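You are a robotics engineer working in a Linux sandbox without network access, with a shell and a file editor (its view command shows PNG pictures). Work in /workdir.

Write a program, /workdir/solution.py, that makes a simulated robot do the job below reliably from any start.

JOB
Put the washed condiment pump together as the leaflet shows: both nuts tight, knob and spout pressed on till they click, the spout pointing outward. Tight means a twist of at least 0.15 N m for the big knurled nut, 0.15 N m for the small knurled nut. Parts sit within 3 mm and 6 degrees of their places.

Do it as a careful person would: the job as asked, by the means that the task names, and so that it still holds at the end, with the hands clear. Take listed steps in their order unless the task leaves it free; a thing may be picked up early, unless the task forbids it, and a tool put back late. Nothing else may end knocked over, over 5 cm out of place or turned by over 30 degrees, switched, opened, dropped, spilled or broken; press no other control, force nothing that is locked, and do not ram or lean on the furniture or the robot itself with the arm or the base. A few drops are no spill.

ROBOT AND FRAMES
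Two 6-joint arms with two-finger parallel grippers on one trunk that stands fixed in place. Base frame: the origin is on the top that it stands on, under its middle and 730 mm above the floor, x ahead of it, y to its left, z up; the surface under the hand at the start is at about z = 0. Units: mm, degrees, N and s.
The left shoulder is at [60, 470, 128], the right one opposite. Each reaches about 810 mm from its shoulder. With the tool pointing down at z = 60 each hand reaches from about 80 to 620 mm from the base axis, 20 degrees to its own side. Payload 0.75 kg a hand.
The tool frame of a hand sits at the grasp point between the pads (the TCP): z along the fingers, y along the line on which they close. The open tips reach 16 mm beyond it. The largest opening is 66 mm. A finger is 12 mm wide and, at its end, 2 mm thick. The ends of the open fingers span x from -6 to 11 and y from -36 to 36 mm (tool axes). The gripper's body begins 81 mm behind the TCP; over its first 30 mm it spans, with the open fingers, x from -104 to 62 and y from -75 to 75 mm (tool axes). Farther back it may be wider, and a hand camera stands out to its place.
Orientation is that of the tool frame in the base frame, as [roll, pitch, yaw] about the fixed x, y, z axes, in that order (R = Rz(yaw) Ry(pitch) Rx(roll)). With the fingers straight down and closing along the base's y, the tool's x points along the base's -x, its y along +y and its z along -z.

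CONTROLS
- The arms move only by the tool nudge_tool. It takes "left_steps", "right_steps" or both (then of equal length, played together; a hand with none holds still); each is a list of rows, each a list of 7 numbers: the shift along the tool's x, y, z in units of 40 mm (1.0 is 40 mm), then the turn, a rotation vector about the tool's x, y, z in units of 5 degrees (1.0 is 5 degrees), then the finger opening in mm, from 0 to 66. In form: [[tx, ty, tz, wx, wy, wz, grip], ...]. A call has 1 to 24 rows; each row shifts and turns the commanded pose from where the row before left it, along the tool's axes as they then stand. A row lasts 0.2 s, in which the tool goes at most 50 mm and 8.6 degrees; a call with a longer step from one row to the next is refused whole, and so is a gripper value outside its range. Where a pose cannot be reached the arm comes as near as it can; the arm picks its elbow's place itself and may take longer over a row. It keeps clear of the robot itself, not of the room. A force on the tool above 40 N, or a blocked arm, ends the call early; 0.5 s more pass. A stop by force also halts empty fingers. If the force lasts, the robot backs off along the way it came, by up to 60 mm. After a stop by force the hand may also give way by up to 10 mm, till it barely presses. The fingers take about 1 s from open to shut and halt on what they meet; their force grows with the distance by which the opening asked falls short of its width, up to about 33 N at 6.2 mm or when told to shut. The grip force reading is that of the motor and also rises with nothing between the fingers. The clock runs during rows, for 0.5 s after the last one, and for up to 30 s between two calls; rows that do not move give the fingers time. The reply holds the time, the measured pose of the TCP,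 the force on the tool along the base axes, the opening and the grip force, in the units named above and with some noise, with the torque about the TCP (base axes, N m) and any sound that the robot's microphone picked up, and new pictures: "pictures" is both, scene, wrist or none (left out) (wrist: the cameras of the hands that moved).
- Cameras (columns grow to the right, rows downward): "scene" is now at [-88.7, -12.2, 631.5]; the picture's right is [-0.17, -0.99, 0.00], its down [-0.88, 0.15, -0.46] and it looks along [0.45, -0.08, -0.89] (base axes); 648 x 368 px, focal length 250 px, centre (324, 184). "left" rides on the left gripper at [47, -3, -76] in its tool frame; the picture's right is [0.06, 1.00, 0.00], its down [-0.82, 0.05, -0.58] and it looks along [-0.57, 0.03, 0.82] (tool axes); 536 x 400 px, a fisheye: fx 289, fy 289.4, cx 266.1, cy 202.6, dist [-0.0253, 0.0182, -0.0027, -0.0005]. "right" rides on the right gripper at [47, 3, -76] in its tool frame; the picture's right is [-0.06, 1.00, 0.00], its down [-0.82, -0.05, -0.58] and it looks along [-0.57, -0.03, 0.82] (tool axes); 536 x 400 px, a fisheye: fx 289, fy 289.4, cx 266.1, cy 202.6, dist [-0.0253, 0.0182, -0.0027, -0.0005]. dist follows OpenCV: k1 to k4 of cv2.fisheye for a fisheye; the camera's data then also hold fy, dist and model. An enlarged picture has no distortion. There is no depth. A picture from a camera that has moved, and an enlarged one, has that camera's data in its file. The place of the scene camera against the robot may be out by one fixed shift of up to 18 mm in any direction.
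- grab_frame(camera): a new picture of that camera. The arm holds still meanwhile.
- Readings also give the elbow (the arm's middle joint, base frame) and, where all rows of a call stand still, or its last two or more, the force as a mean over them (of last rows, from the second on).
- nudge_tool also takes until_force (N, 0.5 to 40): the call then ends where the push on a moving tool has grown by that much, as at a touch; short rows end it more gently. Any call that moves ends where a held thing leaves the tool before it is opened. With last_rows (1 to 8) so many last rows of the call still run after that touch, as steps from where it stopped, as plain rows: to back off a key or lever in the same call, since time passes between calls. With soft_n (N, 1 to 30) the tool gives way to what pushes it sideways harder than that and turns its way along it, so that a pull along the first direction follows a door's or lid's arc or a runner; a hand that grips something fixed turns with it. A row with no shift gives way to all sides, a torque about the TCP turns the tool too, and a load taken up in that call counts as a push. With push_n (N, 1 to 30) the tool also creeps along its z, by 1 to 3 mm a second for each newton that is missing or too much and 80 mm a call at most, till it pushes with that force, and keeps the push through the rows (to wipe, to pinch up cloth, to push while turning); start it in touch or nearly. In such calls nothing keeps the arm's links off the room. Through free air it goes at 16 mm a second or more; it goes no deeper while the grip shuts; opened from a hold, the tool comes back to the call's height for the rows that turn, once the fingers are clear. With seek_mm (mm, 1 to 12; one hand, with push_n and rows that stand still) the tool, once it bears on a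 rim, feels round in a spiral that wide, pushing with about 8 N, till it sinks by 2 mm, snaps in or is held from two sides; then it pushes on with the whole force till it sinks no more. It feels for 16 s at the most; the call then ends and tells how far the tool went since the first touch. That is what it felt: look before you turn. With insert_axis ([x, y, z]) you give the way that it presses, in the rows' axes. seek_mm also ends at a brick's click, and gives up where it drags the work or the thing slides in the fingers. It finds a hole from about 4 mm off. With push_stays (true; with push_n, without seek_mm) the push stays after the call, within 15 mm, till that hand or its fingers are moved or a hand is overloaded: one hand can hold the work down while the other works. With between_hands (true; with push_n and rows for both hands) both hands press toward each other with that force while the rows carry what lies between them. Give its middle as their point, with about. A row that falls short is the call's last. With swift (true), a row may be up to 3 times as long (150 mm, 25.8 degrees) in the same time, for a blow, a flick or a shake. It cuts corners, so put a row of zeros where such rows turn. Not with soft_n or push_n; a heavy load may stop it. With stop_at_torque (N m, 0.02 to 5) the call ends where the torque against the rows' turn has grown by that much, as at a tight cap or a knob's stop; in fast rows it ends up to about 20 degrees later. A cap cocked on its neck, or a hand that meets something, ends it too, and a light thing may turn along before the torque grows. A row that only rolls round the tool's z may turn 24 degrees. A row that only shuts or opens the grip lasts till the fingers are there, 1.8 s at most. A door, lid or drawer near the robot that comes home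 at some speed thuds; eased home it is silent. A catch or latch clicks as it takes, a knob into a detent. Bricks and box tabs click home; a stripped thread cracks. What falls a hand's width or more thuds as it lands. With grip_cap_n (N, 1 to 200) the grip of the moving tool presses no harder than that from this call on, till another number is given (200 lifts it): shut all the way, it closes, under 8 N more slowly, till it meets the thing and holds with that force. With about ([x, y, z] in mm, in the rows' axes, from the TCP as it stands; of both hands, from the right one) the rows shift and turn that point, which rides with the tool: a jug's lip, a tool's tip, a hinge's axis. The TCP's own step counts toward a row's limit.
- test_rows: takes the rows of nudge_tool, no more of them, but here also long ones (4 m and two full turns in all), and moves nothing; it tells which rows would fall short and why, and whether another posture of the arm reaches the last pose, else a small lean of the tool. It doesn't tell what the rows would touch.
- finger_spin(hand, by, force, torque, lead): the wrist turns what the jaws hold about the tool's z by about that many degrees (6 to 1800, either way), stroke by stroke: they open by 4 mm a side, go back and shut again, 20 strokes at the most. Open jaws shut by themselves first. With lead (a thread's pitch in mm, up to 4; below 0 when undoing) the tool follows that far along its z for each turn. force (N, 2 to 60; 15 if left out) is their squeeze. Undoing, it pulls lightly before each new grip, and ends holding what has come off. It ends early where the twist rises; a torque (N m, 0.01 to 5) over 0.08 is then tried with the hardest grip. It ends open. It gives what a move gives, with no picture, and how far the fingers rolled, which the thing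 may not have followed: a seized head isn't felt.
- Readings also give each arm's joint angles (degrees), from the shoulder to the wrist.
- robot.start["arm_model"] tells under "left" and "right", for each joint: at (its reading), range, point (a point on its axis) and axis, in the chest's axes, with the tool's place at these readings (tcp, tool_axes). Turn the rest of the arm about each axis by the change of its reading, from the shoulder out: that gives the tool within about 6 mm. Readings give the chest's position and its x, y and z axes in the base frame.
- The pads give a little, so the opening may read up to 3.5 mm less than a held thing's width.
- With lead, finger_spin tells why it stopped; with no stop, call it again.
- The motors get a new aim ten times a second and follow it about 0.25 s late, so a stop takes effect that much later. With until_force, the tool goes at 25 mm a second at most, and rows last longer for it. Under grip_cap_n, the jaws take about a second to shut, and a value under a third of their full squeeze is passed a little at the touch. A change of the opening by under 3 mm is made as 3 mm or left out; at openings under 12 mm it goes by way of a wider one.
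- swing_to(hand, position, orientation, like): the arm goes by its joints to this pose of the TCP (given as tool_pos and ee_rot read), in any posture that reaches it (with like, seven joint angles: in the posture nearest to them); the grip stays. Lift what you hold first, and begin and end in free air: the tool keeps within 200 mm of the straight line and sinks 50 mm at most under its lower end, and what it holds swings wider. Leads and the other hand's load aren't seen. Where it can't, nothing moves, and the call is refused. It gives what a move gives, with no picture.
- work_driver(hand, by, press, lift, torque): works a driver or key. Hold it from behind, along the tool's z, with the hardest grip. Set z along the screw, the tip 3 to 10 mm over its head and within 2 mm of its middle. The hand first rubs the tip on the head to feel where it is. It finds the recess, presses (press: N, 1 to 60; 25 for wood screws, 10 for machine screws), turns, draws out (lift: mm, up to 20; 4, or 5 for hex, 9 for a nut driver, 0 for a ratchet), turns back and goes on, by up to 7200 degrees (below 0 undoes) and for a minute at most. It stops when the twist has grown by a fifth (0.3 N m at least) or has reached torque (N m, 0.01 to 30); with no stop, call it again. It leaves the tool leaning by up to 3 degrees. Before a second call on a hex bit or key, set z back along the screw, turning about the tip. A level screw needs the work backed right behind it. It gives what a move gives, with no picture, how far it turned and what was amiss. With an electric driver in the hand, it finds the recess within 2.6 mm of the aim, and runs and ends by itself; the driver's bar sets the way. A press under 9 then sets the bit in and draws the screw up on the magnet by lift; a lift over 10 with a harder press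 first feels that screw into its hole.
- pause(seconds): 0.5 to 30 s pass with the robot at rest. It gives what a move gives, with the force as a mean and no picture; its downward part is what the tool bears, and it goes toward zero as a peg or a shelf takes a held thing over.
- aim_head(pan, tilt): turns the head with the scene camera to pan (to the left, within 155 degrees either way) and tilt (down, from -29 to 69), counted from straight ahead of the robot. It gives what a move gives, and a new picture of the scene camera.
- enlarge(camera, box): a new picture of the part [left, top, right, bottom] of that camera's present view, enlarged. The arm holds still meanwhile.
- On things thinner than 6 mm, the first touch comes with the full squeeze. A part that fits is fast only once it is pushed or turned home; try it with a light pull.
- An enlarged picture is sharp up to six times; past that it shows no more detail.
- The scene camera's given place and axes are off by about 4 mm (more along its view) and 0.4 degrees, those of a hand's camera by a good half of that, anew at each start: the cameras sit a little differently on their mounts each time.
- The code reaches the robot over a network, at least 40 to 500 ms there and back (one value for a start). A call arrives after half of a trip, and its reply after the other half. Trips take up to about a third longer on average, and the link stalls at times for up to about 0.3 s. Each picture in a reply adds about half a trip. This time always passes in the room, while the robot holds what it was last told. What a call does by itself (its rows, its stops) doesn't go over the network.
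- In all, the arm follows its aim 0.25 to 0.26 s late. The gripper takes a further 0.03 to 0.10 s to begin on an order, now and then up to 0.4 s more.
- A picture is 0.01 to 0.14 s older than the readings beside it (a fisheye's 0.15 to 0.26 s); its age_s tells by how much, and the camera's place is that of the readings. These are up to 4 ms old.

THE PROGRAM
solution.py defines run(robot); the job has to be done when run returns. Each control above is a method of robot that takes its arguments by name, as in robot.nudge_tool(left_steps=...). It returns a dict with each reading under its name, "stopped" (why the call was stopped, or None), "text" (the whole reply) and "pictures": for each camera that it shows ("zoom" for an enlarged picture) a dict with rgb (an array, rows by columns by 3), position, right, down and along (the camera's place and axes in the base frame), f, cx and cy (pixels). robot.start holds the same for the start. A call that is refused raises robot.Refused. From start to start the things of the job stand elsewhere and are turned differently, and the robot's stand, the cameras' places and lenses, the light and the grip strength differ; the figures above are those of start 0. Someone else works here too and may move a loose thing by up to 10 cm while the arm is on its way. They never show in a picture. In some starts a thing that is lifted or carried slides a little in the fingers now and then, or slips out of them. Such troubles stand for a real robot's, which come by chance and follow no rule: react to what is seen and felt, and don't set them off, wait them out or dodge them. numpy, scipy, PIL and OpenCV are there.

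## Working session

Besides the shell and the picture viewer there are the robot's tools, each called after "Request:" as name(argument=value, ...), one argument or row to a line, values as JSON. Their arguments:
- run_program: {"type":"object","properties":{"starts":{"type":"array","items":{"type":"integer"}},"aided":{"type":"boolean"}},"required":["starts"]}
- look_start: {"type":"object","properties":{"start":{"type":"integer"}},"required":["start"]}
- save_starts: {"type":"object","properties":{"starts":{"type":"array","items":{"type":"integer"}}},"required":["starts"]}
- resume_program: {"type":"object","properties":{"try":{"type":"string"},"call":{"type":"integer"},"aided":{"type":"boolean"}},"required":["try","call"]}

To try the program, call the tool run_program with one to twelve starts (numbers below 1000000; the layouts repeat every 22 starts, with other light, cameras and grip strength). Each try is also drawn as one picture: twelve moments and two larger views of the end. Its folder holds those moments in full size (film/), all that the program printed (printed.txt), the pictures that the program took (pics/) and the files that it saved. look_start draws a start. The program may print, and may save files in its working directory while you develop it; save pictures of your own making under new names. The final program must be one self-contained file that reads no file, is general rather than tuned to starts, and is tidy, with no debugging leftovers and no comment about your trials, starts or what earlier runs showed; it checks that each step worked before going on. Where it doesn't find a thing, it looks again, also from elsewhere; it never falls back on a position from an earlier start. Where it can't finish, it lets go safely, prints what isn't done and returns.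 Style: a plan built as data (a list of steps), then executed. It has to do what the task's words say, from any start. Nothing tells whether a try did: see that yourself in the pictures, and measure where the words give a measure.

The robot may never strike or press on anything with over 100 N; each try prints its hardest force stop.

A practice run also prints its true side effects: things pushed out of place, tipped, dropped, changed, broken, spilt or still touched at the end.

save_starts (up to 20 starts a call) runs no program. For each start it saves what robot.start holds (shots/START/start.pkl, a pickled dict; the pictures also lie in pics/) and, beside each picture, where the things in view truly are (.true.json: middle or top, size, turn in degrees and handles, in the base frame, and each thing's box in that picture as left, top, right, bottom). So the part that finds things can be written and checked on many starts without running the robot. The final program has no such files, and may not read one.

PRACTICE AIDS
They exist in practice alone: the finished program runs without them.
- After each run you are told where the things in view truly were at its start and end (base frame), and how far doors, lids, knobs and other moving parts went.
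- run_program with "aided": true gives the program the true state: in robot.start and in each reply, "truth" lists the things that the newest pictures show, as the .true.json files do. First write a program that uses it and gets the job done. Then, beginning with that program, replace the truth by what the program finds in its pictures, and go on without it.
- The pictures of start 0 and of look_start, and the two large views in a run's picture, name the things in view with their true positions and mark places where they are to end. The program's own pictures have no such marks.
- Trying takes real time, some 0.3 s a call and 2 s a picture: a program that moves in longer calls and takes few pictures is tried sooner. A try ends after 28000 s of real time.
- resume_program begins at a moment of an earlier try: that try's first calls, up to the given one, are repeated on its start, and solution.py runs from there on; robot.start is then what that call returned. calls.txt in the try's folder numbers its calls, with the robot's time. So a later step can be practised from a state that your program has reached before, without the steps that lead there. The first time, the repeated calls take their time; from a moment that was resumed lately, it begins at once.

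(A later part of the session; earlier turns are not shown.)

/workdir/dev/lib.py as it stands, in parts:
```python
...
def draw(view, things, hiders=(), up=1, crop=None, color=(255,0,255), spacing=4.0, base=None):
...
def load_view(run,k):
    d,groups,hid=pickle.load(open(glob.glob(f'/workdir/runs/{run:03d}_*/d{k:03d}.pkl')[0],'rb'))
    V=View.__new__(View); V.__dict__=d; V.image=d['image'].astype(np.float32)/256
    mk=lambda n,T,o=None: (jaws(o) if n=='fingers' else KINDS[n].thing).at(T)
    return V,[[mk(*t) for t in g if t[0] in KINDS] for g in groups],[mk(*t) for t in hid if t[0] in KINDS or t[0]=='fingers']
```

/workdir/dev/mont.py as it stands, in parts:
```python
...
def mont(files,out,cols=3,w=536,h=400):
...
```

```bash
cd /workdir; cat src/60_bench.py src/65_grasps.py src/75_eyes.py
```

```text
# ---------------------------------------------------------------------------
# What is on the bench, and how much room it leaves to a hand.
# ---------------------------------------------------------------------------

BOARD_TOP = 8.0


class Bench:
    """things: all that has been found, by name. fitted: the parts that are in the pump.
    clutter: points that stand for whatever else is on the table."""

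    def __init__(self):
        self.things = {}
        self.fitted = ["body"]
        self.clutter = np.zeros((0, 3))

    @property
    def pump(self):
        return [self.things[name] for name in self.fitted if name in self.things]

    def others(self, *names):
        return [thing for name, thing in self.things.items() if name not in names]

    def move_pump(self, move):
        for thing in self.pump:
            self.things[thing.name] = thing.moved(move)

    def floor(self, points, margin=0.0):
        """The height of the table or of a board under points."""
        height = np.zeros(points.shape[:-1])
        for board in (self.things[name] for name in BOARDS if name in self.things):
            slab = board.shapes[0]
            over = (apply(inverse(board.T), points) @ slab.sides.T < slab.offsets[:-2] + margin).all(-1)
            height[over] = BOARD_TOP
        return height

    def beads(self, *but):
        """Points on all that rises above the floor."""
        clouds = [self.clutter, POLE.beads(), FOOT.beads()]
        for thing in self.others(*but):
            cloud = thing.beads()
            clouds.append(cloud[cloud[:, 2] > BOARD_TOP + 1] if thing.name in BOARDS else cloud)
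        return np.concatenate(clouds)


def distance_to(hull, points):
    return (points @ hull.normals.T - hull.offsets).max(1).min(initial=100.0)


def hand_room(T, opening, beads):
    """How far the points lie from the fingers and from the rest of the hand, beyond what each needs."""
    points = apply(inverse(T), beads)
    points = points[(np.abs(points - (-20, 0, -95)) < (130, 115, 150)).all(1)]
    points[:, 1] = np.abs(points[:, 1])
    behind = points[points[:, 2] < -40]
    return min(distance_to(jaws(opening).shapes[0], points) - 2, *(distance_to(part, behind) - 7 for part in HAND))


def floor_room(T, opening, bench):
    """The same for the floor, and for many poses at once."""
    rooms = []
    for shapes, need in ((jaws(opening).shapes, 1.5), (HAND, 7)):
        corners = np.concatenate([shape.corners for shape in shapes])
        points = corners @ np.swapaxes(T[..., :3, :3], -1, -2) + T[..., None, :3, 3]
        rooms.append((points[..., 2] - bench.floor(points, 1.5)).min(-1) - need)
    return np.minimum(*rooms)


def forearm_room(arm, q, tree):
    elbow, wrist = arm.chain.skeleton(q + arm.errors[:6])[0][[2, 4]]
    return tree.query(np.linspace(elbow, wrist, 10))[0].min() - 45


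# ---------------------------------------------------------------------------
# Choosing grasps and routes.
# ---------------------------------------------------------------------------

Grip = namedtuple("Grip", "width heights spins tilts lean")
Grip.__doc__ = """How a part is held: across this width, at one of these heights on its axis (the first
is best), turned by one of the spins round that axis and tilted about the jaws' line, best by lean."""
ROUND, WIDE = tuple(range(0, 360, 15)), tuple(range(-60, 61, 10))
GRIPS = {
    "inlet ball": Grip(19, (10.5, 12), ROUND, WIDE, 10),
    "outlet ball": Grip(14, (9, 10), ROUND, WIDE, 10),
    "spring": Grip(28, (48, 42, 53), ROUND, WIDE, 15),
    "plunger": Grip(11.8, (72, 82, 62), ROUND, WIDE, 15),
    "cover plate": Grip(58, (4,), (0, 180), WIDE, 0),
    "big nut": Grip(47, (11, 14), ROUND, WIDE, 15),
    "small nut": Grip(33, (9.5, 11.5), ROUND, WIDE, 15),
    "spout": Grip(29, (20, 14, 26, 9), ROUND + (82, 98, 262, 278), tuple(range(-180, 180, 10)), 15),
    "first collar": Grip(24, (10, 12), ROUND, WIDE, 15),
    "second collar": Grip(24, (10, 12), ROUND, WIDE, 15),
    "knob": Grip(37.6, (19, 22), ROUND, tuple(range(-180, 180, 10)), 15),
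}
UNSYMMETRIC = ("cover plate", "spout")
REVERSIBLE = ("spring", "small nut", "first collar", "second collar", "cover plate")
BITE = 6.0
BACK_OFF = 55.0
RELAY = 5.5
Choice = namedtuple("Choice", "cost arm thing grasp opening goal")
NO_CHOICE = Choice(np.inf, None, None, None, None, None)


def jaw_opening(name, gap):
    return int(min(GRIPS[name].width + 2 * gap, WIDEST))


@functools.lru_cache(maxsize=None)
def grasps(name):
    """The tool's poses in the part's frame, by height, tilt and spin, and what each costs."""
    grip, cloud = GRIPS[name], KINDS[name].thing.cloud
    jutting = cloud[np.hypot(*cloud[:, :2].T) > grip.width / 2 + 2] if name in ("spout", "plunger") else cloud[:0]
    poses = np.zeros((len(grip.heights), len(grip.tilts), len(grip.spins), 4, 4))
    costs = np.zeros(poses.shape[:3])
    for i, j, k in np.ndindex(costs.shape):
        R = turn(Z * grip.spins[k]) @ turn(Y * -grip.tilts[j]) @ DOWN
        T = poses[i, j, k] = frame(grip.heights[i] * Z - R @ (PAD + (TIP - BITE) * Z), R)
        room = min(hand_room(T, jaw_opening(name, gap), jutting) for gap in (0, 4, 8))
        costs[i, j, k] = 0.7 * i + (min(abs(grip.tilts[j] - grip.lean), 70) / 25) ** 2 + cramp(room + 1)
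    return poses, costs


def cramp(room):
    """The cost of having so few mm to spare."""
    return np.where(room < 0, np.inf, np.clip(1 - room / 6, 0, 1) ** 2 * 3)


def strain(q):
    """The cost of postures: a stretched elbow, a straight wrist and a rolled forearm serve badly."""
    cost = (np.maximum(75 - q[..., 2], 0) / 15) ** 2 + (np.maximum(40 - q[..., 4], 0) / 12) ** 2 \
        + (q[..., 3] / 70) ** 2 + (np.maximum(np.abs(q[..., 5]) - 130, 0) / 30) ** 2
    return np.nan_to_num(cost, nan=np.inf, posinf=np.inf)


def backed(T, mm):
    return T @ frame(-mm * Z)


def rate(arm, thing, bench, gap, rise=25.0, beads=None):
    """What each grasp of a thing costs where it is. Without beads, only the floor is heeded."""
    poses, costs = grasps(thing.name)
    poses, opening = thing.T @ poses, jaw_opening(thing.name, gap)
    lifted = frame(rise * Z) @ poses
    q = arm.postures(poses)
    costs = costs + np.maximum(strain(q), 0.5 * strain(arm.postures(lifted)))
    costs[~np.isfinite(strain(arm.postures(backed(poses, 30))))] = np.inf
    viable = np.isfinite(costs)
    costs[viable] += cramp(2 * floor_room(poses[viable], opening, bench))
    if beads is not None:
        tree = cKDTree(beads)
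        near = beads[norm(beads - thing.middle, axis=1) < 330]
        for index in zip(*np.nonzero(np.isfinite(costs))):
            costs[index] += cramp(min(hand_room(poses[index], opening, near), hand_room(lifted[index], opening, near),
                                      forearm_room(arm, q[index], tree)))
    return costs


def best_pair(name, here, there):
    """The cheapest grasp that serves in two places: its cost, its index, and its spin's index there."""
    spins = np.broadcast_to(np.arange(here.shape[2]), here.shape)
    if name not in UNSYMMETRIC:
        there, spins = there.min(2, keepdims=True), np.broadcast_to(there.argmin(2)[..., None], here.shape)
    total = here + there - np.nan_to_num(grasps(name)[1], posinf=0)
    index = np.unravel_index(np.argmin(total), total.shape)
    return total[index], index, spins[index]


def ends(thing):
    """The thing, and the same turned over where that makes no difference."""
    flip = about(thing.centre, turn(X * 180))
    return [thing] + [thing.at(thing.T @ flip)] * (thing.name in REVERSIBLE)


class Planner:
    def __init__(self, arms, bench):
        self.arms, self.bench = arms, bench

    def picks(self, arm, thing):
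        """Ways to take a thing up: (thing, opening, costs of its grasps)."""
        beads, found = self.bench.beads(thing.name), []
        for end in ends(thing):
            way = np.nan_to_num(np.abs(arm.postures(end.T @ grasps(thing.name)[0]) - arm.q)[..., 3:].sum(-1))
            for gap, extra in ((8, 0), (4, 1.5)):
                costs = rate(arm, end, self.bench, gap, beads=beads) + extra + np.minimum(way / 30, 1.5)
                found.append((end, jaw_opening(thing.name, gap), costs))
        return [pick for pick in found if np.isfinite(pick[2]).any()]

    @staticmethod
    def choose(arm, picks, goal, there, extra=0.0):
        choices = [NO_CHOICE]
        for thing, opening, here in picks:
            cost, index, spin = best_pair(thing.name, here, there)
            poses = grasps(thing.name)[0]
            spun = goal.T @ poses[(*index[:2], spin)] @ inverse(poses[index])
            choices.append(Choice(cost + extra, arm, thing, poses[index], opening, spun))
        return min(choices, key=lambda choice: choice.cost)

    def free_spots(self, name):
        """Places on the table with room all round, that both arms reach."""
        spots = np.array(list(itertools.product(range(120, 330, 30), range(-330, 100, 30), [0])), float)
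        beads = np.concatenate([self.bench.beads(name)] + [self.bench.things[board].beads() for board in BOARDS
                                                           if board in self.bench.things])
        room = cKDTree(beads[beads[:, 2] < 140, :2]).query(spots[:, :2])[0]
        reach = norm((spots - self.arms[0].chain.shoulder)[:, :2], axis=1)
        merit = np.minimum(room, 110) - 0.25 * np.abs(reach - 430)
        spots, merit, chosen = spots[room > 60], merit[room > 60], []
        for spot in spots[np.argsort(-merit)]:
            if all(norm(spot - other) > 70 for other in chosen):
                chosen.append(spot)
        return chosen[:4]

    def relay(self, name, picks, at_seat, beads):
        """The best way to set a part down elsewhere, from where it can go on to its seat."""
        thing, main = self.bench.things[name], self.arms[0]
        rests = [resting(thing, R, spot) for spot in self.free_spots(name) for R in KINDS[name].steady]
        tables = [rate(main, rest, self.bench, 6) + RELAY + angle_between(rest.axis, Z) / 60 for rest in rests]
        onward = [best_pair(name, table, at_seat)[0] for table in tables]
        by_way = np.min([table + cost for table, cost in zip(tables, onward)], axis=0)
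        onward = [min(cost, best_pair(name, table, by_way)[0]) for table, cost in zip(tables, onward)]

        def transfer(arm, rest, cost, beads=None):
            if beads is not None and np.isfinite(cost):
                cost = max(cost, min(best_pair(name, rate(main, rest, self.bench, 6, beads=beads), there)[0] + RELAY
                                     for there in (at_seat, by_way)))
            return self.choose(arm, picks[arm], rest, rate(arm, rest, self.bench, 6, beads=beads), cost)

        ways = [(arm, *pair) for arm in picks for pair in zip(rests, onward) if picks[arm] and np.isfinite(pair[1])]
        ways.sort(key=lambda way: transfer(*way).cost)
        return min([transfer(*way, beads) for way in ways[:6]], key=lambda choice: choice.cost, default=NO_CHOICE)

    def plan(self, name, seat, rise):
        """How to take a part up so as to bring it to its seat, or first to a better place on the table.
        Returns the choice and whether its goal is the seat."""
        main, thing, beads = self.arms[0], self.bench.things[name], self.bench.beads(name)
        at_seat = rate(main, thing.at(seat), self.bench, 4, rise, beads)
        picks = {main: self.picks(main, thing)}
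        choice = direct = self.choose(main, picks[main], thing.at(seat), at_seat)
        if direct.cost > 2 * RELAY:
            picks.update({arm: self.picks(arm, thing) for arm in self.arms[1:]})
            choice = min(direct, self.relay(name, picks, at_seat, beads), key=lambda choice: choice.cost)
        if choice.cost == np.inf:
            raise Setback(f"there is no room to take hold of the {name}")
        return choice, choice is direct

    def route(self, arm, goal, *but):
        """Joint angles along a way to a posture that keeps the hand and its load clear of everything."""
        beads = self.bench.beads(*but)
        tree = cKDTree(beads)

        def room(q):
            T = arm.pose_at(q)
            rooms = [hand_room(T, round(arm.grip if arm.held is None else arm.width), beads),
                     floor_room(T, round(WIDEST), self.bench), forearm_room(arm, q, tree)]
            if arm.held is not None:
                load = arm.held.moved(T).beads()
                rooms += [tree.query(load)[0].min() - 4, (load[:, 2] - self.bench.floor(load)).min()]
            return min(rooms)

        begin, ways = arm.q, []
        needs = [(arm.pose_at(q)[:3, 3], room(q)) for q in (begin, goal)]
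        for rise, fold in sorted(itertools.product((0, 5, 10, 16, 24, 34), (0, 12, 25)), key=sum):
            offset = vec(0, -rise - fold, fold, 0, 0, 0)
            corners = [begin, begin + offset, goal + offset, goal] if rise + fold else [begin, goal]
            if arm.chain.room(np.array(corners)).min() < 1:
                continue
            fine = [q for a, b in zip(corners, corners[1:]) for q in arm.sweep(a, b, 12.0)]
            slack = min(room(q) - min(25, *(spare - 1 + 0.2 * norm(arm.pose_at(q)[:3, 3] - end) for end, spare in needs))
                        for q in fine)
            ways.append((slack, [q for a, b in zip(corners, corners[1:]) for q in arm.sweep(a, b)]))
            if slack >= 0:
                break
        slack, path = max(ways, key=lambda way: way[0], default=(-np.inf, None))
        if slack < -10:
            raise Setback("there is no clear way for the arm")
        return path


def resting(thing, R, spot):
    """The thing in this rotation, lying on the level of a spot with its middle over it."""
    middle = R @ thing.centre
    return thing.at(frame(spot - (*middle[:2], (thing.cloud @ R.T)[:, 2].min()), R))


# ---------------------------------------------------------------------------
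# Close looks with a hand's camera.
# ---------------------------------------------------------------------------

SURE = 0.5


def level(T):
    """The pose stood upright on the table."""
    return frame(T[:3, 3] * (1, 1, 0), turn(Z * bearing(T[:3, 0])))


def carried(old, new):
    """The motion from one pose of a part to another, less the spin where that is of no account."""
    if old.name in UNSYMMETRIC:
        return new.T @ inverse(old.T)
    return shifted(about(old.middle, turn_onto(old.axis, new.axis)), new.middle - old.middle)


def along_axes(R, shifts, turns):
    """A doubt with these scatters along and round the axes of R."""
    both = block_diag(R, R)
    return both @ spread(*shifts, *turns) @ both.T


def refit(thing, view, pivot, doubt, hiders, anew=False):
    """The thing where the view shows it, and how well it shows. A spring has to be tried in several spins."""
    trials = []
    for spin in range(0, 360, 40) if anew and thing.name == "spring" else (0,):
        spun = thing.moved(about(thing.middle, turn(thing.axis * spin)))
        loose = np.r_[0 * Z, thing.axis] * (10 if thing.name == "spring" else 0)
        found = sight([spun], view, pivot, doubt + np.outer(loose, loose), hiders)
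        trials.append(spun.moved(found.move))
    return max(((trial, view.agreement([trial], hiders)) for trial in trials), key=lambda pair: pair[1])


class Eyes:
    def __init__(self, bench):
        self.bench = bench

    @staticmethod
    def hiders(arm):
        return [arm.fingers] + ([] if arm.held is None else [arm.load])

    def take_bearings(self, arm, rolls=(0,)):
        """Sets the arm's idea of its pose right by all that is known on the bench."""
        view = arm.view()
        return arm.calibrate(view, self.bench.others(), self.hiders(arm), rolls).share > 0.55

    def see(self, arm, name, mm):
        """Finds a part again, within a few times mm of where it was."""
        thing = self.bench.things[name]
        view = arm.view(thing.beads())
        tilt = 0.3 if abs(thing.axis[2]) > 0.9995 else 2 * mm
        doubt = spread(mm, mm, 0.4 + 0.1 * tilt, tilt, tilt, 1.5 * mm)
        seen, score = refit(thing, view, thing.middle, doubt, [arm.fingers] + self.bench.others(name), mm > 1)
        if score < SURE:
            raise Setback(f"the {name} is not where it was")
        self.bench.things[name] = seen
        return carried(thing, seen)

    def see_load(self, arm, view, fresh=False):
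        """Finds how a part sits in the fingers: it may have slid up or down, or swung round the pads."""
        load, tool = arm.load, arm.tool
        doubt = along_axes(tool[:3, :3], (0.3, 1.0 if fresh else 0.3, 0.3), (1.0, 2.0, 1.0)) + spread(0, 0, 1.5, 0, 0, 0)
        pivot = apply(tool, PAD + (TIP - BITE) * Z)
        seen, score = refit(load, view, pivot, doubt, [arm.fingers] + self.bench.pump)
        if score < SURE:
            seen, score = refit(load, view, pivot, 9 * doubt, [arm.fingers] + self.bench.pump, True)
        if score < SURE:
            raise Setback(f"the {load.name} has shifted in the fingers")
        arm.held = seen.moved(inverse(tool))

    def see_touching(self, arm, view, lead, height):
        """The same for a part whose point lead is known to bear on a rim at this height."""
        load = arm.load
        point = apply(load.T, lead)
        ray = unit(point - view.eye)
        load = load.at(shifted(load.T, ray * (height - point[2]) / ray[2]))
        doubt = spread(1, 1, 0.1, 0, 0, 0) + along_axes(arm.tool[:3, :3], 0 * Z, (0.3, 0.5, 0.3))
        seen, score = refit(load, view, apply(load.T, lead), doubt, [arm.fingers] + self.bench.pump)
        if score >= SURE:
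            arm.held = seen.moved(inverse(arm.tool))

    def see_pump(self, arm, view, mm=1.0):
        """Finds the pump again, with what is in it."""
        body = self.bench.things["body"]
        back = level(body.T) @ inverse(body.T)
        things = [thing.moved(back) for thing in self.bench.pump]
        found = sight(things, view, apply(back @ body.T, 100 * Z), spread(mm, mm, 0.5, 0.2, 0.2, 0.7 * mm), self.hiders(arm))
        if found.share < 0.35 and found.count > 100:
            raise Setback("the pump is not where it was")
        if found.share >= 0.35:
            self.bench.move_pump(found.move @ back)
            if "cover plate" in self.bench.fitted:
                self.see_fitted(arm, view, "cover plate", spread(0.2, 0.2, 0.01, 0.01, 0.01, 0.4))

    def see_fitted(self, arm, view, name, doubt):
        """Finds how a part stands in the pump. Tells whether it shows."""
        thing = self.bench.things[name]
        seen, score = refit(thing, view, thing.T[:3, 3], doubt, self.hiders(arm) + self.bench.others(name))
        if score >= SURE:
            self.bench.things[name] = seen
        return score >= SURE
```

```bash
cd /workdir; cat src/80_hands.py dev/p4.py dev/p5.py dev/trace.py dev/dbg.py dev/known.py dev/build.py dev/show.sh dev/pics.sh
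```

```text
# ---------------------------------------------------------------------------
# Handling parts.
# ---------------------------------------------------------------------------

Entry = namedtuple("Entry", "on mouth lead side tilts")
Entry.__doc__ = """A narrow place on a part's way in: its point lead has to meet the point mouth of
another part, and go over it (side 1) or into it (-1). The tilts are tried in turn."""
PARKING = vec(330, 480, 290)


class Hands:
    def __init__(self, link, bench):
        self.link, self.bench = link, bench
        self.arms = [Arm(link, "right"), Arm(link, "left")]
        self.eyes = Eyes(bench)
        self.planner = Planner(self.arms, bench)
        self.calibrated = set()

    @staticmethod
    def parking(arm):
        return frame(PARKING * (1, np.sign(arm.chain.shoulder[1]), 1), DOWN)

    def wake(self, arm):
        """Raises an arm from wherever it starts and swings it aside."""
        arm.grip = WIDEST
        arm.play([shifted(arm.aim, max(0, PARKING[2] - arm.aim[2, 3]) * Z)])
        arm.swing(self.parking(arm))

    def go(self, arm, T, *but):
        goal = arm.postures(T)
        if np.isnan(goal).any():
            raise Setback("the arm does not reach there")
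        if arm.follow(self.planner.route(arm, goal, *but))["stopped"]:
            raise Setback("the arm met something on its way")

    def calibrate(self, arm):
        """Shows the bench to an arm's camera from several sides."""
        side = np.sign(arm.chain.shoulder[1])
        tour = (((300, 190, 290), 0, 0), ((330, 130, 250), 80, 0), ((300, 40, 230), 150, 15), ((270, 250, 230), -60, 20))
        sure = False
        for spot, yaw, tilt in tour:
            self.go(arm, frame(vec(*spot) * (1, side, 1), turn(Z * yaw * -side) @ turn(Y * tilt) @ DOWN))
            sure |= self.eyes.take_bearings(arm, (0,) if sure else (-6, -3, 0, 3, 6))
        if not sure:
            raise Setback(f"the {arm.side} hand's camera does not make out the bench")
        self.calibrated.add(arm)

    def pick(self, choice):
        """Takes a part up as chosen. Returns how far it lay from where it was thought to be."""
        arm, name = choice.arm, choice.thing.name
        self.bench.things[name] = choice.thing
        T = choice.thing.T @ choice.grasp
        arm.grip = choice.opening
        self.go(arm, backed(T, BACK_OFF))
        self.eyes.take_bearings(arm)
        T = self.eyes.see(arm, name, 2.0) @ T
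        arm.glide(backed(T, 14))
        self.eyes.take_bearings(arm)
        T = self.eyes.see(arm, name, 1.0) @ T
        arm.glide(backed(T, 3), 5)
        arm.settle(T, mm=0.8, tries=3)
        arm.set_grip(0)
        if not -4 < arm.width - GRIPS[name].width < 3:
            raise Setback(f"the fingers did not close on the {name}")
        held = self.bench.things.pop(name).moved(inverse(arm.tool))
        arm.held = held.at(shifted(held.T, -Y * apply(held.T, apply(inverse(held.T), PAD + (TIP - BITE) * Z) * Z)[1]))
        arm.glide(shifted(arm.tool, 25 * Z))
        self.eyes.see_load(arm, arm.view(arm.load.beads()), fresh=True)

    @staticmethod
    def tool_for(arm, goal, lead=0 * Z, tool=None):
        """The tool's pose that brings the held part's point lead to a pose."""
        tool = arm.tool if tool is None else tool
        load = arm.held.moved(tool)
        R = goal[:3, :3] @ load.T[:3, :3].T if load.name in UNSYMMETRIC else turn_onto(load.axis, goal[:3, 2])
        return frame(goal[:3, 3] + R @ (tool[:3, 3] - apply(load.T, lead)), R @ tool[:3, :3])

    def let_go(self, arm, opening, back=BACK_OFF):
        load = arm.load
        arm.set_grip(opening)
        arm.held = None
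        self.bench.things[load.name] = load
        arm.glide(backed(arm.tool, back))

    def put_down(self, choice):
        arm = choice.arm
        planned = choice.goal @ choice.grasp
        self.go(arm, shifted(self.tool_for(arm, choice.goal, tool=planned), 25 * Z))
        self.eyes.take_bearings(arm)
        self.eyes.see_load(arm, arm.view(arm.load.beads()))
        T = self.tool_for(arm, choice.goal)
        arm.glide(shifted(T, 4 * Z))
        arm.glide(shifted(T, -1 * Z), 2.5, learn=0)
        self.let_go(arm, choice.opening)

    def mouth(self, entry):
        """Where a part has to enter: upright, and turned like the body."""
        body = self.bench.things["body"].T
        return frame(apply(self.bench.things[entry.on].T, entry.mouth), body[:3, :3])

    def offset(self, arm, entry):
        return apply(arm.load.T, entry.lead) - self.mouth(entry)[:3, 3]

    def look_in(self, arm, entry, lean=0.3):
        """Finds the pump and the held part in one picture."""
        view = arm.view(np.concatenate([self.bench.things["body"].beads(), arm.load.beads()]))
        self.eyes.see_pump(arm, view)
        if entry.on != "body":
            self.eyes.see_fitted(arm, view, entry.on, spread(0.1, 0.1, 0.1, lean, lean, 0.01))
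        self.eyes.see_load(arm, view)
        return view

    def over(self, arm, entry, height, aside=0.0, tilt=0.0):
        """The tool's pose with the held part over a mouth, and set off and dipped toward the camera."""
        mouth, near = self.mouth(entry), unit(arm.tool[:3, 0] * (1, 1, 0))
        goal = frame(mouth[:3, 3] + height * Z + aside * near, turn(np.cross(Z, near) * tilt) @ mouth[:3, :3])
        return self.tool_for(arm, goal, entry.lead)

    def enter(self, arm, entry):
        """Gets the held part past a narrow place. Tilted, its low edge passes the rim first, is drawn
        against it, and so leads the rest in."""
        swivel = 0.6 if arm.held.name == "cover plate" else 0.1
        for tilt in itertools.islice(itertools.cycle(entry.tilts), 12):
            aside = 1.3 * entry.side * bool(tilt)
            arm.glide(self.over(arm, entry, 9, aside, tilt), 6)
            self.look_in(arm, entry)
            hover = self.over(arm, entry, 4, aside, tilt)
            arm.glide(hover, 2)
            arm.settle(hover, apply(arm.held.T, entry.lead), 0.7, swivel, 2)
            way = ((-1.5, aside, tilt), (-2.5, -0.8 * aside, tilt), (-4, -0.3 * aside, 0), (-5.5, 0, 0))
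            arm.trace([self.over(arm, entry, *stage) for stage in way], 4 if tilt else 2)
            view = self.look_in(arm, entry)
            offset = self.offset(arm, entry)
            if offset[2] < -2.2 and norm(offset[:2]) < 2.5:
                return
            self.eyes.see_touching(arm, view, entry.lead, self.mouth(entry)[2, 3])
        raise Setback(f"the {arm.held.name} does not go in")
MOUTH=Entry('body',BARREL+107*Z,0*Z,-1,(0,0,5)); RTOP=Entry('body',RISER+128*Z,0*Z,1,(8,)); ROD=Entry('plunger',97.5*Z,0*Z,1,(0,0,8))
def fetch(H,name,seat,entry):
    B=H.bench; A=H.arms[0]; seat=B.things['body'].T@frame(seat)
    rise=H.mouth(entry)[2,3]-entry.lead[2]+20-seat[2,3]
    c,d=H.planner.plan(name,seat,rise)
    if c.arm not in H.calibrated: H.calibrate(c.arm)
    try: H.pick(c)
    except Setback:
        reseed(H,c.arm,name); return fetch(H,name,apply(inverse(B.things['body'].T),seat[:3,3]),entry)
    if not d:
        H.put_down(c); H.eyes.see(c.arm,name,4)
        if c.arm is not A: H.go(c.arm,H.parking(c.arm))
        return fetch(H,name,apply(inverse(B.things['body'].T),seat[:3,3]),entry)
    T=H.tool_for(A,c.goal,tool=c.goal@c.grasp); near=unit(T[:3,0]*(1,1,0)); H.go(A,shifted(T,rise*Z-near*(GRIPS[name].width/2+5)*(name!='cover plate'))); H.eyes.take_bearings(A); H.look_in(A,entry,1.5); return c
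def lower(H,A,p,mm=8,**k):
    A.glide(H.tool_for(A,H.bench.things['body'].T@frame(p)),mm,**k); log('LOWERED',apply(inverse(H.bench.things['body'].T),A.load.T[:3,3])-p)
def done(H,A,name,p,opening):
    H.let_go(A,opening); B=H.bench; B.fitted.append(name)
    if p is not None: B.things[name]=B.things[name].at(B.things['body'].T@frame(p))
def look_fitted(H,A,name,mm=5):
    B=H.bench; V=A.view(np.concatenate([t.beads() for t in B.pump])); H.eyes.see_pump(A,V,2); H.eyes.see_fitted(A,V,name,spread(.3,.3,mm,.5,.5,3 if name in UNSYMMETRIC else .01)); log('FITTED',name,apply(inverse(B.things['body'].T),B.things[name].T[:3,3]),'%.1f'%angle_between(B.things[name].axis,Z),'body',B.things['body'].T[:3,3],'%.1f'%bearing(B.things['body'].T[:3,0]))
def truths(H,*names):
    for o in H.link.now.get('truth',[]):
        if o['name'] in names: log('TRUTH',o['name'],o['centre'],o['yaw'],o['tilt'],o['foot_top_z'])
def nut_pose(H,name,yaw):
    t=H.bench.things[name]; return frame(apply(t.T,GRIPS[name].heights[0]*Z)+(TIP-BITE)*Z,turn(Z*yaw)@DOWN)
def spin(H,A,**k):
    q=A.q; t=H.link.now['time_s']; r=H.link('finger_spin',hand='right',**k); log('SPIN',k,'dq',A.q-q,'dt %.1f'%(r['time_s']-t),'w',A.width,A.reading('ft_force'),A.reading('moment'))
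    A.aim=A.read_pose; A.grip=A.width

def reseed(H,A,name):
    A.glide(shifted(A.tool,60*Z)); H.link('grab_frame',camera='scene'); t=H.bench.things[name]
    tn={'big nut':'big knurled nut','small nut':'small knurled nut','knob':'plunger knob','spout':'pump spout','first collar':'portion collar','second collar':'portion collar'}.get(name,name)
    c=min((np.array(o['centre']) for o in H.link.now['truth'] if o['name']==tn),key=lambda c:norm(c-t.middle)); log('RESEED',c-t.middle); assert norm(c-t.middle)>8
    H.bench.things[name]=t.at(shifted(t.T,(c-t.middle)*(1,1,0)))

def nominal(H,name,p): H.bench.things[name]=H.bench.things[name].at(H.bench.things['body'].T@frame(p))
def run(robot):
    H=restore(robot,'037_start0/state_at_bnut.pkl'); A=H.arms[0]; B=H.bench; name='big nut'; total=0; A.lag[[0,3,4,5]]=0
    def centre():
        t=B.things[name]; R=turn_onto(A.tool[:3,2],-Z)@A.tool[:3,:3]; return frame(apply(t.T,GRIPS[name].heights[0]*Z)+(TIP-BITE)*Z,R)
    for k in range(7):
        A.roll(-140-A.q[5]); A.settle(centre(),0*Z,1.0,tries=2); look_fitted(H,A,name,.1); truths(H,'pump body','big knurled nut')
        A.set_grip(0); q=A.q; st=A.roll(280,stop_at_torque=.12); total+=A.q[5]-q[5]
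        log('STROKE',st,total,A.q-q,A.reading('moment'),A.reading('ft_force')); nominal(H,name,BARREL+(99-total/180)*Z)
        if st: A.rest()
        A.set_grip(56)
        if st: break
    A.roll(-A.q[5]); A.settle(centre(),0*Z,1.0,tries=2); look_fitted(H,A,name,1); truths(H,'pump body','big knurled nut'); save('bnut_seated',H)
    A.set_grip(0); A.glide(shifted(A.tool,-5*Z),2,learn=0); q=A.q
    for k in range(10):
        A.roll(3,1.5); H.link('grab_frame',camera='right'); log('TWIST',3*k+3,A.q[5]-q[5],A.reading('moment'),A.reading('ft_force')); truths(H,'pump body','big knurled nut')
        if abs(A.reading('moment')[2])>.5: break
import inspect
def trace(cls,name,after):
    f=getattr(cls,name)
    def g(self,*a,**k):
        try: r=f(self,*a,**k)
        except Setback as e: log('SETBACK in',name,e); raise
        after(self,r,*a,**k); return r
    setattr(cls,name,g)
_refit=refit
def refit(thing,view,pivot,doubt,hiders,anew=False):
    r=_refit(thing,view,pivot,doubt,hiders,anew); who=inspect.stack()[1].function
    if who=='see_fitted' and thing.name=='cover plate': return r
    log(' ',who,thing.name,'%.2f'%r[1],difference(r[0].T,thing.T),snap(view,[[r[0]],[h for h in hiders if h.name=='fingers']],who+'_'+thing.name,hiders))
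    return r
_cal=Arm.calibrate
def cal(self,view,things,hiders,rolls=(0,)):
    b=self.camera_at(self.q); F=_cal(self,view,things,hiders,rolls)
    log('  cal',self.side,'%.2f'%F.share,F.count,difference(self.camera_at(self.q),b),snap(view,[things,hiders],'cal',hiders) if F.share<.6 else ''); return F
Arm.calibrate=cal
_sight=sight
def sight(things,view,pivot,doubt,hiders=(),rolls=(0,)):
    F=_sight(things,view,pivot,doubt,hiders,rolls)
    if inspect.stack()[1].function=='see_pump':
        log('  pump %.2f'%F.share,F.count,difference(F.move@frame(pivot),frame(pivot)),snap(view,[[t.moved(F.move) for t in things],list(hiders)],'pump',hiders))
    return F
def _inch(self,r,T,point=PAD,*a,**k): log('    inch miss',apply(self.tool,point)-apply(T,point),difference(self.tool,T)[3:],'F',self.reading('ft_force'))
trace(Arm,'inch',_inch)
def _glide(self,r,T,*a,**k): log('    glide miss',difference(self.tool,T),'F',self.reading('ft_force'))
trace(Arm,'glide',_glide)
trace(Arm,'set_grip',lambda self,r,o,**k: log('    grip',o,self.width,self.reading('gripper_force')))
trace(Hands,'go',lambda self,r,arm,T,*a: log('go',arm.side,arm.q,'miss',difference(arm.tool,T),'lag',arm.lag))
trace(Hands,'look_in',lambda self,r,arm,entry,*k: log('OFFSET',self.offset(arm,entry),'lean %.1f'%angle_between(arm.load.axis,Z)))
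def _plan(self,r,name,*a): c,d=r; log('PLAN',name,'direct' if d else 'relay',c.arm.side,'cost %.1f'%c.cost,'open',c.opening,'tilt',np.degrees(np.arctan2(c.grasp[2,0],-c.grasp[2,2])).round(),c.arm.postures(c.thing.T@c.grasp),c.arm.postures(c.goal@c.grasp),c.goal[:3,3])
trace(Planner,'plan',_plan)

def save(tag,H):
    pk=lambda t: None if t is None else (t.name,t.T)
    d=dict(arms=[{k:(pk(v) if k=='held' else v) for k,v in a.__dict__.items() if k!='link'} for a in H.arms],things={n:t.T for n,t in H.bench.things.items()},
           fitted=H.bench.fitted,clutter=H.bench.clutter,cal=[a in H.calibrated for a in H.arms],n=NCALL[0],now={k:v for k,v in H.link.now.items() if k not in('pictures','truth')},extra=getattr(H,'extra',None))
    for a in d['arms']:
        a['chain']=a['chain'].__dict__; a['lens']=dict(a['lens'].__dict__,image=None)
    pickle.dump(d,open('state_%s.pkl'%tag.replace(' ','_'),'wb')); log('SAVED',tag,'call',NCALL[0])
def restore(robot,path,cls=None):
    d=pickle.load(open('/workdir/runs/'+path,'rb')); NCALL[0]=d['n']; cls=cls or Hands
    link=Link(robot); link.now={**d['now'],**robot.start}; B=Bench(); B.things={n:KINDS[n].thing.at(frame(T[:3,3],Rotation.from_matrix(T[:3,:3]).as_matrix())) for n,T in d['things'].items()}; B.fitted=d['fitted']; B.clutter=d['clutter']
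    H=cls.__new__(cls); H.link=link; H.bench=B; H.arms=[]
    for a in d['arms']:
        A=Arm.__new__(Arm); A.__dict__=dict(a,link=link); A.chain=Chain.__new__(Chain); A.chain.__dict__=a['chain']; A.lens=View.__new__(View); A.lens.__dict__=a['lens']
        A.held=None if a['held'] is None else KINDS[a['held'][0]].thing.at(a['held'][1]); H.arms.append(A)
    H.eyes=Eyes(B); H.planner=Planner(H.arms,B); H.calibrated={A for A,c in zip(H.arms,d['cal']) if c}; H.extra=d['extra']
    return H

_follow=Arm.follow
def follow(self,path,learn=0.4,ease=True,**k):
    b=self.q; lag=self.lag.copy(); r=_follow(self,path,learn,ease,**k)
    pickle.dump((self.side,inspect.stack()[1].function,b,np.array(path),lag,self.q,None if self.held is None else self.held.name,learn,r['stopped']),open('moves.pkl','ab')); return r
Arm.follow=follow
import pickle, time, sys, os
from PIL import Image
np.set_printoptions(precision=2,suppress=True,linewidth=200)
LOG=open('log.txt','a'); T0=time.time(); NCALL=[0]; NPIC=[0]
def log(*a): print('[%d %.0fs]'%(NCALL[0],time.time()-T0),*a,file=LOG,flush=True)
_call=Link.__call__
def _logged(self,control,**k):
    r=_call(self,control,**k); NCALL[0]+=1
    if r.get('stopped'): log('STOPPED',control,r['stopped'])
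    for line in r['text'].split('\n'):
        if not line.startswith(('left','right','chest','head pan','time_s')) and 'times; it has' not in line and line.strip(): log('TEXT',control,line)
    return r
Link.__call__=_logged
def snap(view,groups,tag,hiders=()):
    im=np.clip(view.image,0,255).astype(np.uint8).copy()
    for things,color in zip(groups,[(255,0,255),(0,255,0),(255,255,0)]):
        if not things: continue
        for p in view.outline(things,[h for h in hiders if h not in things],6.0)[1]:
            cv2.circle(im,(int(p[0]*16),int(p[1]*16)),14,color,-1,cv2.LINE_AA,4)
    NPIC[0]+=1; name='d%03d_%s.jpg'%(NPIC[0],tag.replace(' ','_')); Image.fromarray(im).save(name,quality=88)
    d=dict(view.__dict__,fields={}); d['image']=np.clip(view.image*256,0,65535).astype(np.uint16)
    pickle.dump((d,[[(t.name,t.T) for t in g] for g in groups],[(t.name,t.T,getattr(t,'opening',None)) for t in hiders]),open(name[:4]+'.pkl','wb')); return name

_jaws=jaws
def jaws(o):
    t=_jaws(o); t.opening=o; return t
def known_world(s):
    sys.path.insert(0,'/workdir/dev'); import models as m
    M,Zs,truth=m.views_of(s); W={}
    names={'pump body':'body','big knurled nut':'big nut','small knurled nut':'small nut','plunger knob':'knob','pump spout':'spout'}
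    for o in truth:
        n=names.get(o['name'],o['name'])
        if n=='portion collar': n='second collar' if 'first collar' in W else 'first collar'
        if n not in KINDS: continue
        c=np.array(o['centre']); t=KINDS[n].thing
        if o['tilt']==0: T=frame((c[0],c[1],o['foot_top_z'][0]),turn(Z*o['yaw']))
        else:
            R=turn(Z*(o['yaw']+180))@turn(Y*178); T=frame(c-R@t.centre,R)
        best=None
        for R in ([np.eye(3)] if n not in('spout','spring') else [turn(Z*a) for a in range(0,360,30 if n=='spring' else 180)]):
            u=t.at(about(c,R)@T); F=sight([u],M,u.middle,spread(1,1,.1,.05,.05,3) if n!='spout' else spread(3,3,.5,1,1,3))
            if best is None or F.share>best[0]: best=(F.share,u.moved(F.move))
        W[n]=best[1]; log(n,round(best[0],2),W[n].T[:3,3])
    t=KINDS['peg board'].thing; best=None
    for yaw in range(-110,-70,4):
        u=t.at(frame((344,35,0),turn(Z*yaw))); F=sight([u],M,u.middle,spread(12,12,.1,.05,.05,3))
        if best is None or F.share>best[0]: best=(F.share,u.moved(F.move))
    W['peg board']=best[1]; log('peg',best[0],best[1].T[:3,3])
    return W

import glob,sys
src=''.join(open(f).read() for f in sorted(glob.glob('/workdir/src/[0-9]*.py')))
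for f in sys.argv[1:]: src+='\n\n'+open('/workdir/dev/'+f).read()
open('/workdir/solution.py','w').write(src); compile(src,'solution.py','exec'); print(len(src.splitlines()),'lines')
#!/bin/bash
# show.sh run 'grep -v pattern' ; pics.sh run cols files...
cd /workdir/runs/$1*; grep -v 'grab_frame taken' log.txt | grep -vE "${2:-zzzz}" | sed -E 's/ +/ /g; s/\[ /[/g; s/ \]/]/g' | cut -c1-200
#!/bin/bash
cd /workdir/runs/$1*; c=$2; shift; shift; f=""; for k in "$@"; do f="$f $(ls d$(printf %03d $k)_*.jpg)"; done; python /workdir/dev/mont.py /workdir/pics/a.png $c $f
```

```bash
cd /workdir; cat dev/lib.py dev/mont.py; sed -n 1,30p dev/models.py; ls runs/037_start0 | head -60; dev/show.sh 037 'inch|glide' | tail -40
```

```text
import glob, pickle, json, sys, os, time
for _f in sorted(glob.glob('/workdir/src/[0-9]*.py')):
    exec(compile(open(_f).read(), _f, 'exec'), globals())
from PIL import Image
sys.path.insert(0,'/workdir/dev')
from mont import mont
np.set_printoptions(precision=2,suppress=True,linewidth=170)
def draw(view, things, hiders=(), up=1, crop=None, color=(255,0,255), spacing=4.0, base=None):
    im=np.clip(view.image,0,255).astype(np.uint8) if base is None else base
    _,px,_=view.outline(things,hiders,spacing)
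    o=np.zeros(2)
    if crop is not None and len(px):
        lo=np.maximum(px.min(0)-crop,0).astype(int); hi=(px.max(0)+crop).astype(int)
        im=im[lo[1]:hi[1],lo[0]:hi[0]]; o=lo
    im=cv2.resize(im,None,fx=up,fy=up,interpolation=cv2.INTER_CUBIC)
    for p in px:
        q=((p-o+0.5)*up-0.5)*16
        cv2.circle(im,(int(q[0]),int(q[1])),14,color,-1,cv2.LINE_AA,4)
    return im
def survey_rec(s):
    d=glob.glob(f'/workdir/runs/00[78]_start{s}')[0]
    L=pickle.load(open(d+'/rec.pkl','rb'))
    truth={}
    for n,k,r in L:
        for o in r.get('truth',[]) or []: truth[(o['name'],tuple(o['centre']))]=o
    scene=[r for n,k,r in L if n=='aim_head'][0]['pictures']['scene']
    zooms=[r['pictures']['zoom'] for n,k,r in L if n=='enlarge']
    return scene,zooms,list(truth.values())
def mosaic_of(scene,zooms):
    tiles=[]
    for z in zooms[:9]:
        k=z['f']/scene['f']; u=int(round(scene['cx']-z['cx']/k)); v=int(round(scene['cy']-z['cy']/k))
        ref=scene['rgb'][v:v+92,u:u+162].astype(np.float32); small=cv2.resize(z['rgb'],(162,92),interpolation=cv2.INTER_AREA).astype(np.float32)
        ok=(ref.max(2)<240)&(ref.min(2)>30)
        g=np.median(ref[ok]/np.maximum(small[ok],1),axis=0)
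        tiles.append(np.clip(z['rgb']*g,0,255).astype(np.uint8))
    M=np.vstack([np.hstack(tiles[3*i:3*i+3]) for i in range(3)])
    return dict(zooms[0],rgb=M)

def load_view(run,k):
    d,groups,hid=pickle.load(open(glob.glob(f'/workdir/runs/{run:03d}_*/d{k:03d}.pkl')[0],'rb'))
    V=View.__new__(View); V.__dict__=d; V.image=d['image'].astype(np.float32)/256
    mk=lambda n,T,o=None: (jaws(o) if n=='fingers' else KINDS[n].thing).at(T)
    return V,[[mk(*t) for t in g if t[0] in KINDS] for g in groups],[mk(*t) for t in hid if t[0] in KINDS or t[0]=='fingers']
import sys
from PIL import Image
def mont(files,out,cols=3,w=536,h=400):
    rows=(len(files)+cols-1)//cols
    W=Image.new('RGB',(cols*w,rows*h))
    from PIL import ImageDraw
    for k,f in enumerate(files):
        im=Image.open(f).convert('RGB') if isinstance(f,str) else Image.fromarray(f)
        s=min(w/im.width,h/im.height)
        im=im.resize((int(im.width*s),int(im.height*s)),Image.LANCZOS)
        if isinstance(f,str): ImageDraw.Draw(im).text((3,3),f.split('/')[-1],fill=(255,0,255))
        W.paste(im,((k%cols)*w,(k//cols)*h))
    W.save(out)
if __name__=='__main__':
    mont(sys.argv[3:],sys.argv[1],int(sys.argv[2]),340,340)
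from lib import *
P0=dict(cr=12,ch=15,cb=6.3, Nr=23.5,Nh=21,Nb=6.2, nr=16.5,nh=14,nb=11.6, 
  bL=136,bW=76,bH=16,bC=18, bx=-35,br=21,bh=84,tr=18.5,th=104,tb=15.8, rx=35,rr=14,rh=84,ur=11,uh=128,ub=7.6,
  pL=148,pW=58,pH=8,px=-35,pb=19.5,qx=35,qb=11.8,
  gr=15,gh=14,gc=1.0,o0=5.5,o1=8.5,sr=5.5,sh=98,sc=1.0,
  kr=19,k0=12,kh=26,kf=3.5,ks=11,
  cR=14.5,cH=36,cB=11.6,cF=1.0,tz=27,tR=5,t1=48,t2x=65,t2z=14)
def knobhead(p):
    f=p['kf']; pr=[]
    for a in (0,30,60,90): pr.append((p['kr']-f+f*np.sin(np.radians(a)),p['k0']+f-f*np.cos(np.radians(a))))
    for a in (90,60,30,0): pr.append((p['kr']-f+f*np.sin(np.radians(a)),p['kh']-f+f*np.cos(np.radians(a))))
    return Lathe(pr)
def build(name,p):
    if name=='inlet ball': return [Ball(9.5)]
    if name=='outlet ball': return [Ball(7.0)]
    if name=='portion collar': return [drum(p['cr'],0,p['ch'],rings=[(p['cb'],p['ch'],1),(p['cb'],0,-1)])]
    if name=='big knurled nut': return [drum(p['Nr'],0,p['Nh'],rings=[(p['Nb'],p['Nh'],1)])]
    if name=='small knurled nut': return [drum(p['nr'],0,p['nh'],rings=[(p['nb'],p['nh'],1)])]
    if name=='pump body':
        B=frame((p['bx'],0,0)); R=frame((p['rx'],0,0))
        return [Slab(oblong(p['bL'],p['bW'],p['bC']),0,p['bH']),
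          drum(p['br'],p['bH'],p['bh'],place=B), drum(p['tr'],p['bh'],p['th'],rings=[(p['tb'],p['th'],1)],place=B),
          drum(p['rr'],p['bH'],p['rh'],place=R), drum(p['ur'],p['rh'],p['uh'],rings=[(p['ub'],p['uh'],1)],place=R)]
    if name=='cover plate': return [Slab(oblong(p['pL'],p['pW']),0,p['pH'],holes=[(p['px'],0,p['pb']),(p['qx'],0,p['qb'])])]
    if name=='plunger':
        return [drum(p['gr'],p['gc'],p['gh'],rings=[(p['gr'],p['o0'],0),(p['gr'],p['o1'],0)]),
          Lathe([(p['sr'],p['gh']),(p['sr'],p['sh']-p['sc']),(p['sr']-p['sc'],p['sh'])])]
    if name=='plunger knob': return [knobhead(p),drum(p['ks'],0,p['k0'],rims=(True,False))]
    if name=='pump spout':
        return [drum(p['cR'],0,p['cH'],rings=[(p['cB'],0,-1)]),pipe((p['cR'],0,p['tz']),(p['t1'],0,p['tz']),p['tR'],rims=(False,False)),pipe((p['t1'],0,p['tz']),(p['t2x'],0,p['t2z']),p['tR'],rims=(False,True))]
calls.txt
d001.pkl
d001_pump.jpg
d002.pkl
d002_see_fitted_big_nut.jpg
d003.pkl
d003_pump.jpg
d004.pkl
d004_see_fitted_big_nut.jpg
d005.pkl
d005_pump.jpg
d006.pkl
d006_see_fitted_big_nut.jpg
d007.pkl
d007_pump.jpg
d008.pkl
d008_see_fitted_big_nut.jpg
d009.pkl
d009_see_outlet_ball.jpg
d010.pkl
d010_see_outlet_ball.jpg
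d011.pkl
d011_see_load_outlet_ball.jpg
d012.pkl
d012_pump.jpg
d013.pkl
d013_see_load_outlet_ball.jpg
d014.pkl
d014_pump.jpg
d015.pkl
d015_see_fitted_outlet_ball.jpg
d016.pkl
d016_see_spout.jpg
film
film.png
log.txt
moves.pkl
pics
printed.txt
solution.py
state_at_bnut.pkl
state_bnut_tight.pkl
state_oball.pkl
[274 221s] TEXT finger_spin strokes: 2
[274 221s] SPIN {'by': 60, 'force': 15, 'torque': 0.35, 'lead': 2} dq [0.55 0.72 -1.24 -0.17 1.09 -1.56] dt 22.4 w 66.0 [-3.5 -2.4 -0.5] [0.14 -0.09 -0.03]
[275 222s] pump 0.75 617 [1.41 2.47 -0.74 -0.15 0.27 -1.43] d007_pump.jpg
[275 222s] see_fitted big nut 0.78 [0.09 -0.13 -0.24 -0.17 -0.12 -0.] d008_see_fitted_big_nut.jpg
[275 222s] FITTED big nut [-32.9 -0.28 97.71] 0.1 body [364.04 -204.6 -0.73] -11.2
[275 222s] TRUTH pump body [365.0, -205.0, 64.0] -11.0 0 [0.0, 128.0]
[275 222s] TRUTH big knurled nut [332.0, -199.0, 107.0] -174.0 0 [96.0, 117.0]
[276 224s] SAVED bnut_tight call 276
[276 225s] PLAN outlet ball direct right cost 6.9 open 30 tilt -20.0 [47.77 41.14 70.04 -4.19 49.83 0.41] [31.28 7.1 99.4 13.57 62.34 -56.78] [400.94 -211.48 126.11]
[278 231s] go right [47.57 33.99 72.88 -4.19 54.45 0.61] miss [1.93 -2.06 -2.02 -0.19 0.25 -0.46] lag [0.03 -0.33 -0.06 0.19 -0.06 -0.26]
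[279 233s] cal right 0.63 297 [0.06 -0.09 0.01 0. -0.01 -0.] 
[280 234s] see outlet ball 0.89 [-0.26 -0.02 -0.02 0. -0. 0.] d009_see_outlet_ball.jpg
[282 237s] cal right 0.61 175 [-0.02 -0. -0.02 0.01 -0.02 -0.] 
[283 238s] see outlet ball 0.88 [0.25 -0.15 0. 0. -0. 0.] d010_see_outlet_ball.jpg
[285 240s] grip 0 12.2 33.3
[287 243s] see_load outlet ball 0.94 [-0.02 -0. -0.28 -0.03 0.03 0.] d011_see_load_outlet_ball.jpg
[288 246s] go right [32.2 6.67 95.19 12.79 66.21 -54.62] miss [-1.25 -3.13 2.43 0.28 -0.38 0.13] lag [0.22 -0.48 -0.03 0.26 0.05 -0.03]
[289 248s] cal right 0.63 598 [0.05 0.04 -0.04 -0.01 0.02 -0.] 
[290 250s] pump 0.65 717 [0.54 0.52 0.11 0.15 -0.05 -0.27] d012_pump.jpg
[290 250s] see_load outlet ball 0.89 [-0.09 0. 0.02 -0.01 0.06 0.01] d013_see_load_outlet_ball.jpg
[290 250s] OFFSET [1.28 8.81 21.43] lean 0.1
[293 254s] grip 22 22.1 0.1
[295 258s] pump 0.68 772 [-0.2 0.24 0.14 0.04 -0.09 0.01] d014_pump.jpg
[295 258s] see_fitted outlet ball 0.00 [0. 0. 0. 0. 0. 0.] d015_see_fitted_outlet_ball.jpg
[295 258s] FITTED outlet ball [37. 0. 118.] 0.1 body [364.62 -203.52 0.14] -11.5
[295 258s] TRUTH outlet ball [401.0, -211.0, 124.0] -101.0 2 [117.0, 131.0]
[295 258s] SAVED oball call 295
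[295 264s] PLAN spout relay left cost 29.5 open 45 tilt 130.0 [-54.39 44.31 73.51 58.65 58.19 -99.32] [-86.35 46.43 66.6 42.96 70.29 77.32] [221.67 -63.41 14.5]
[296 271s] go left [-49.17 4.05 73.32 0.1 103.37 -49.12] miss [2.69 -0.3 -1.08 0.62 0.41 -0.02] lag [-0.09 -0.86 -0.13 -0.04 -0.21 -0.11]
[297 274s] cal left 0.83 579 [-0.43 -0.26 5.05 0.61 -1.13 -0.85] 
[298 277s] go left [-51.13 15.41 66.82 -1.29 97.99 27.7] miss [-0.44 -0.82 -2.07 -0.06 -0.02 0.03] lag [-0.05 -0.84 -0.31 -0.03 -0.02 -0.05]
[299 278s] cal left 0.79 1033 [-0.03 -0.25 -0.91 0.08 -0.21 0.06] 
[300 281s] go left [-66.26 30.51 47.85 13.86 103.76 86.35] miss [-0.8 -0.61 -1.53 0.34 0.23 -0.17] lag [-0.02 -0.98 -0.19 -0.01 -0.15 -0.12]
[301 282s] cal left 0.87 465 [-0.39 -1.34 -1.28 0.04 0.07 -0.02] 
[303 288s] go left [-32.58 -13.22 106.75 -21.37 85.39 -92.31] miss [-0.22 0.89 2.8 -0.3 -0.62 0.09] lag [-0.04 -0.75 -0.21 -0.05 -0.1 -0.12]
[304 290s] cal left 0.79 388 [-1.34 1.35 -2.28 0.01 -0.15 0.16] 
[305 293s] go left [-58.33 39.3 76.8 54.91 62.88 -100.02] miss [-1.43 -0.57 -5.04 0.16 0.52 0.01] lag [-0.01 -0.93 -0.18 0.1 -0.07 -0.14]
[306 294s] cal left 0.62 457 [-1.06 0.43 -0.37 0.04 0.27 -0.39] 
[307 296s] see spout 0.36 [3.28 4.22 1.54 -0.13 0.26 1.69] d016_see_spout.jpg
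[309 299s] RESEED [-1.84 0.66 -0.1]
```

View /workdir/start0/pics/000_scene.png

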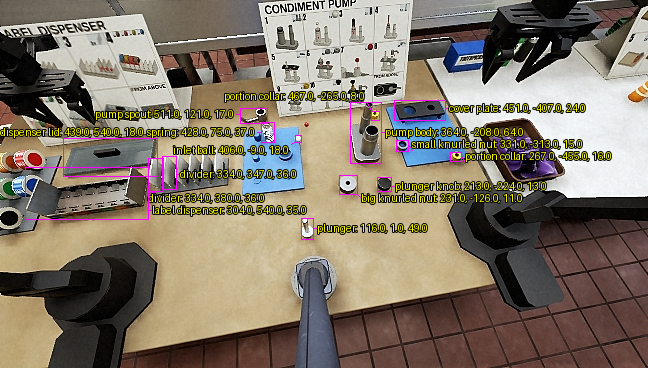

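```bash
cd /workdir; cat > dev/t27.py <<'E'
from lib import *
V,g,h=load_view(37,16)
a=np.clip(V.image,0,255).astype(np.uint8)
b=draw(V,g[0],h[:1],1)
print(a.shape, g[0][0].T)
mont([a,b],'/workdir/pics/a.png',2,700,700)
E
cd dev; python t27.py
```

```text
(536, 536, 3) [[ -0.14   0.99  -0.01 519.17]
 [  0.99   0.14   0.03  97.33]
 [  0.03  -0.    -1.    36.15]
 [  0.     0.     0.     1.  ]]
```

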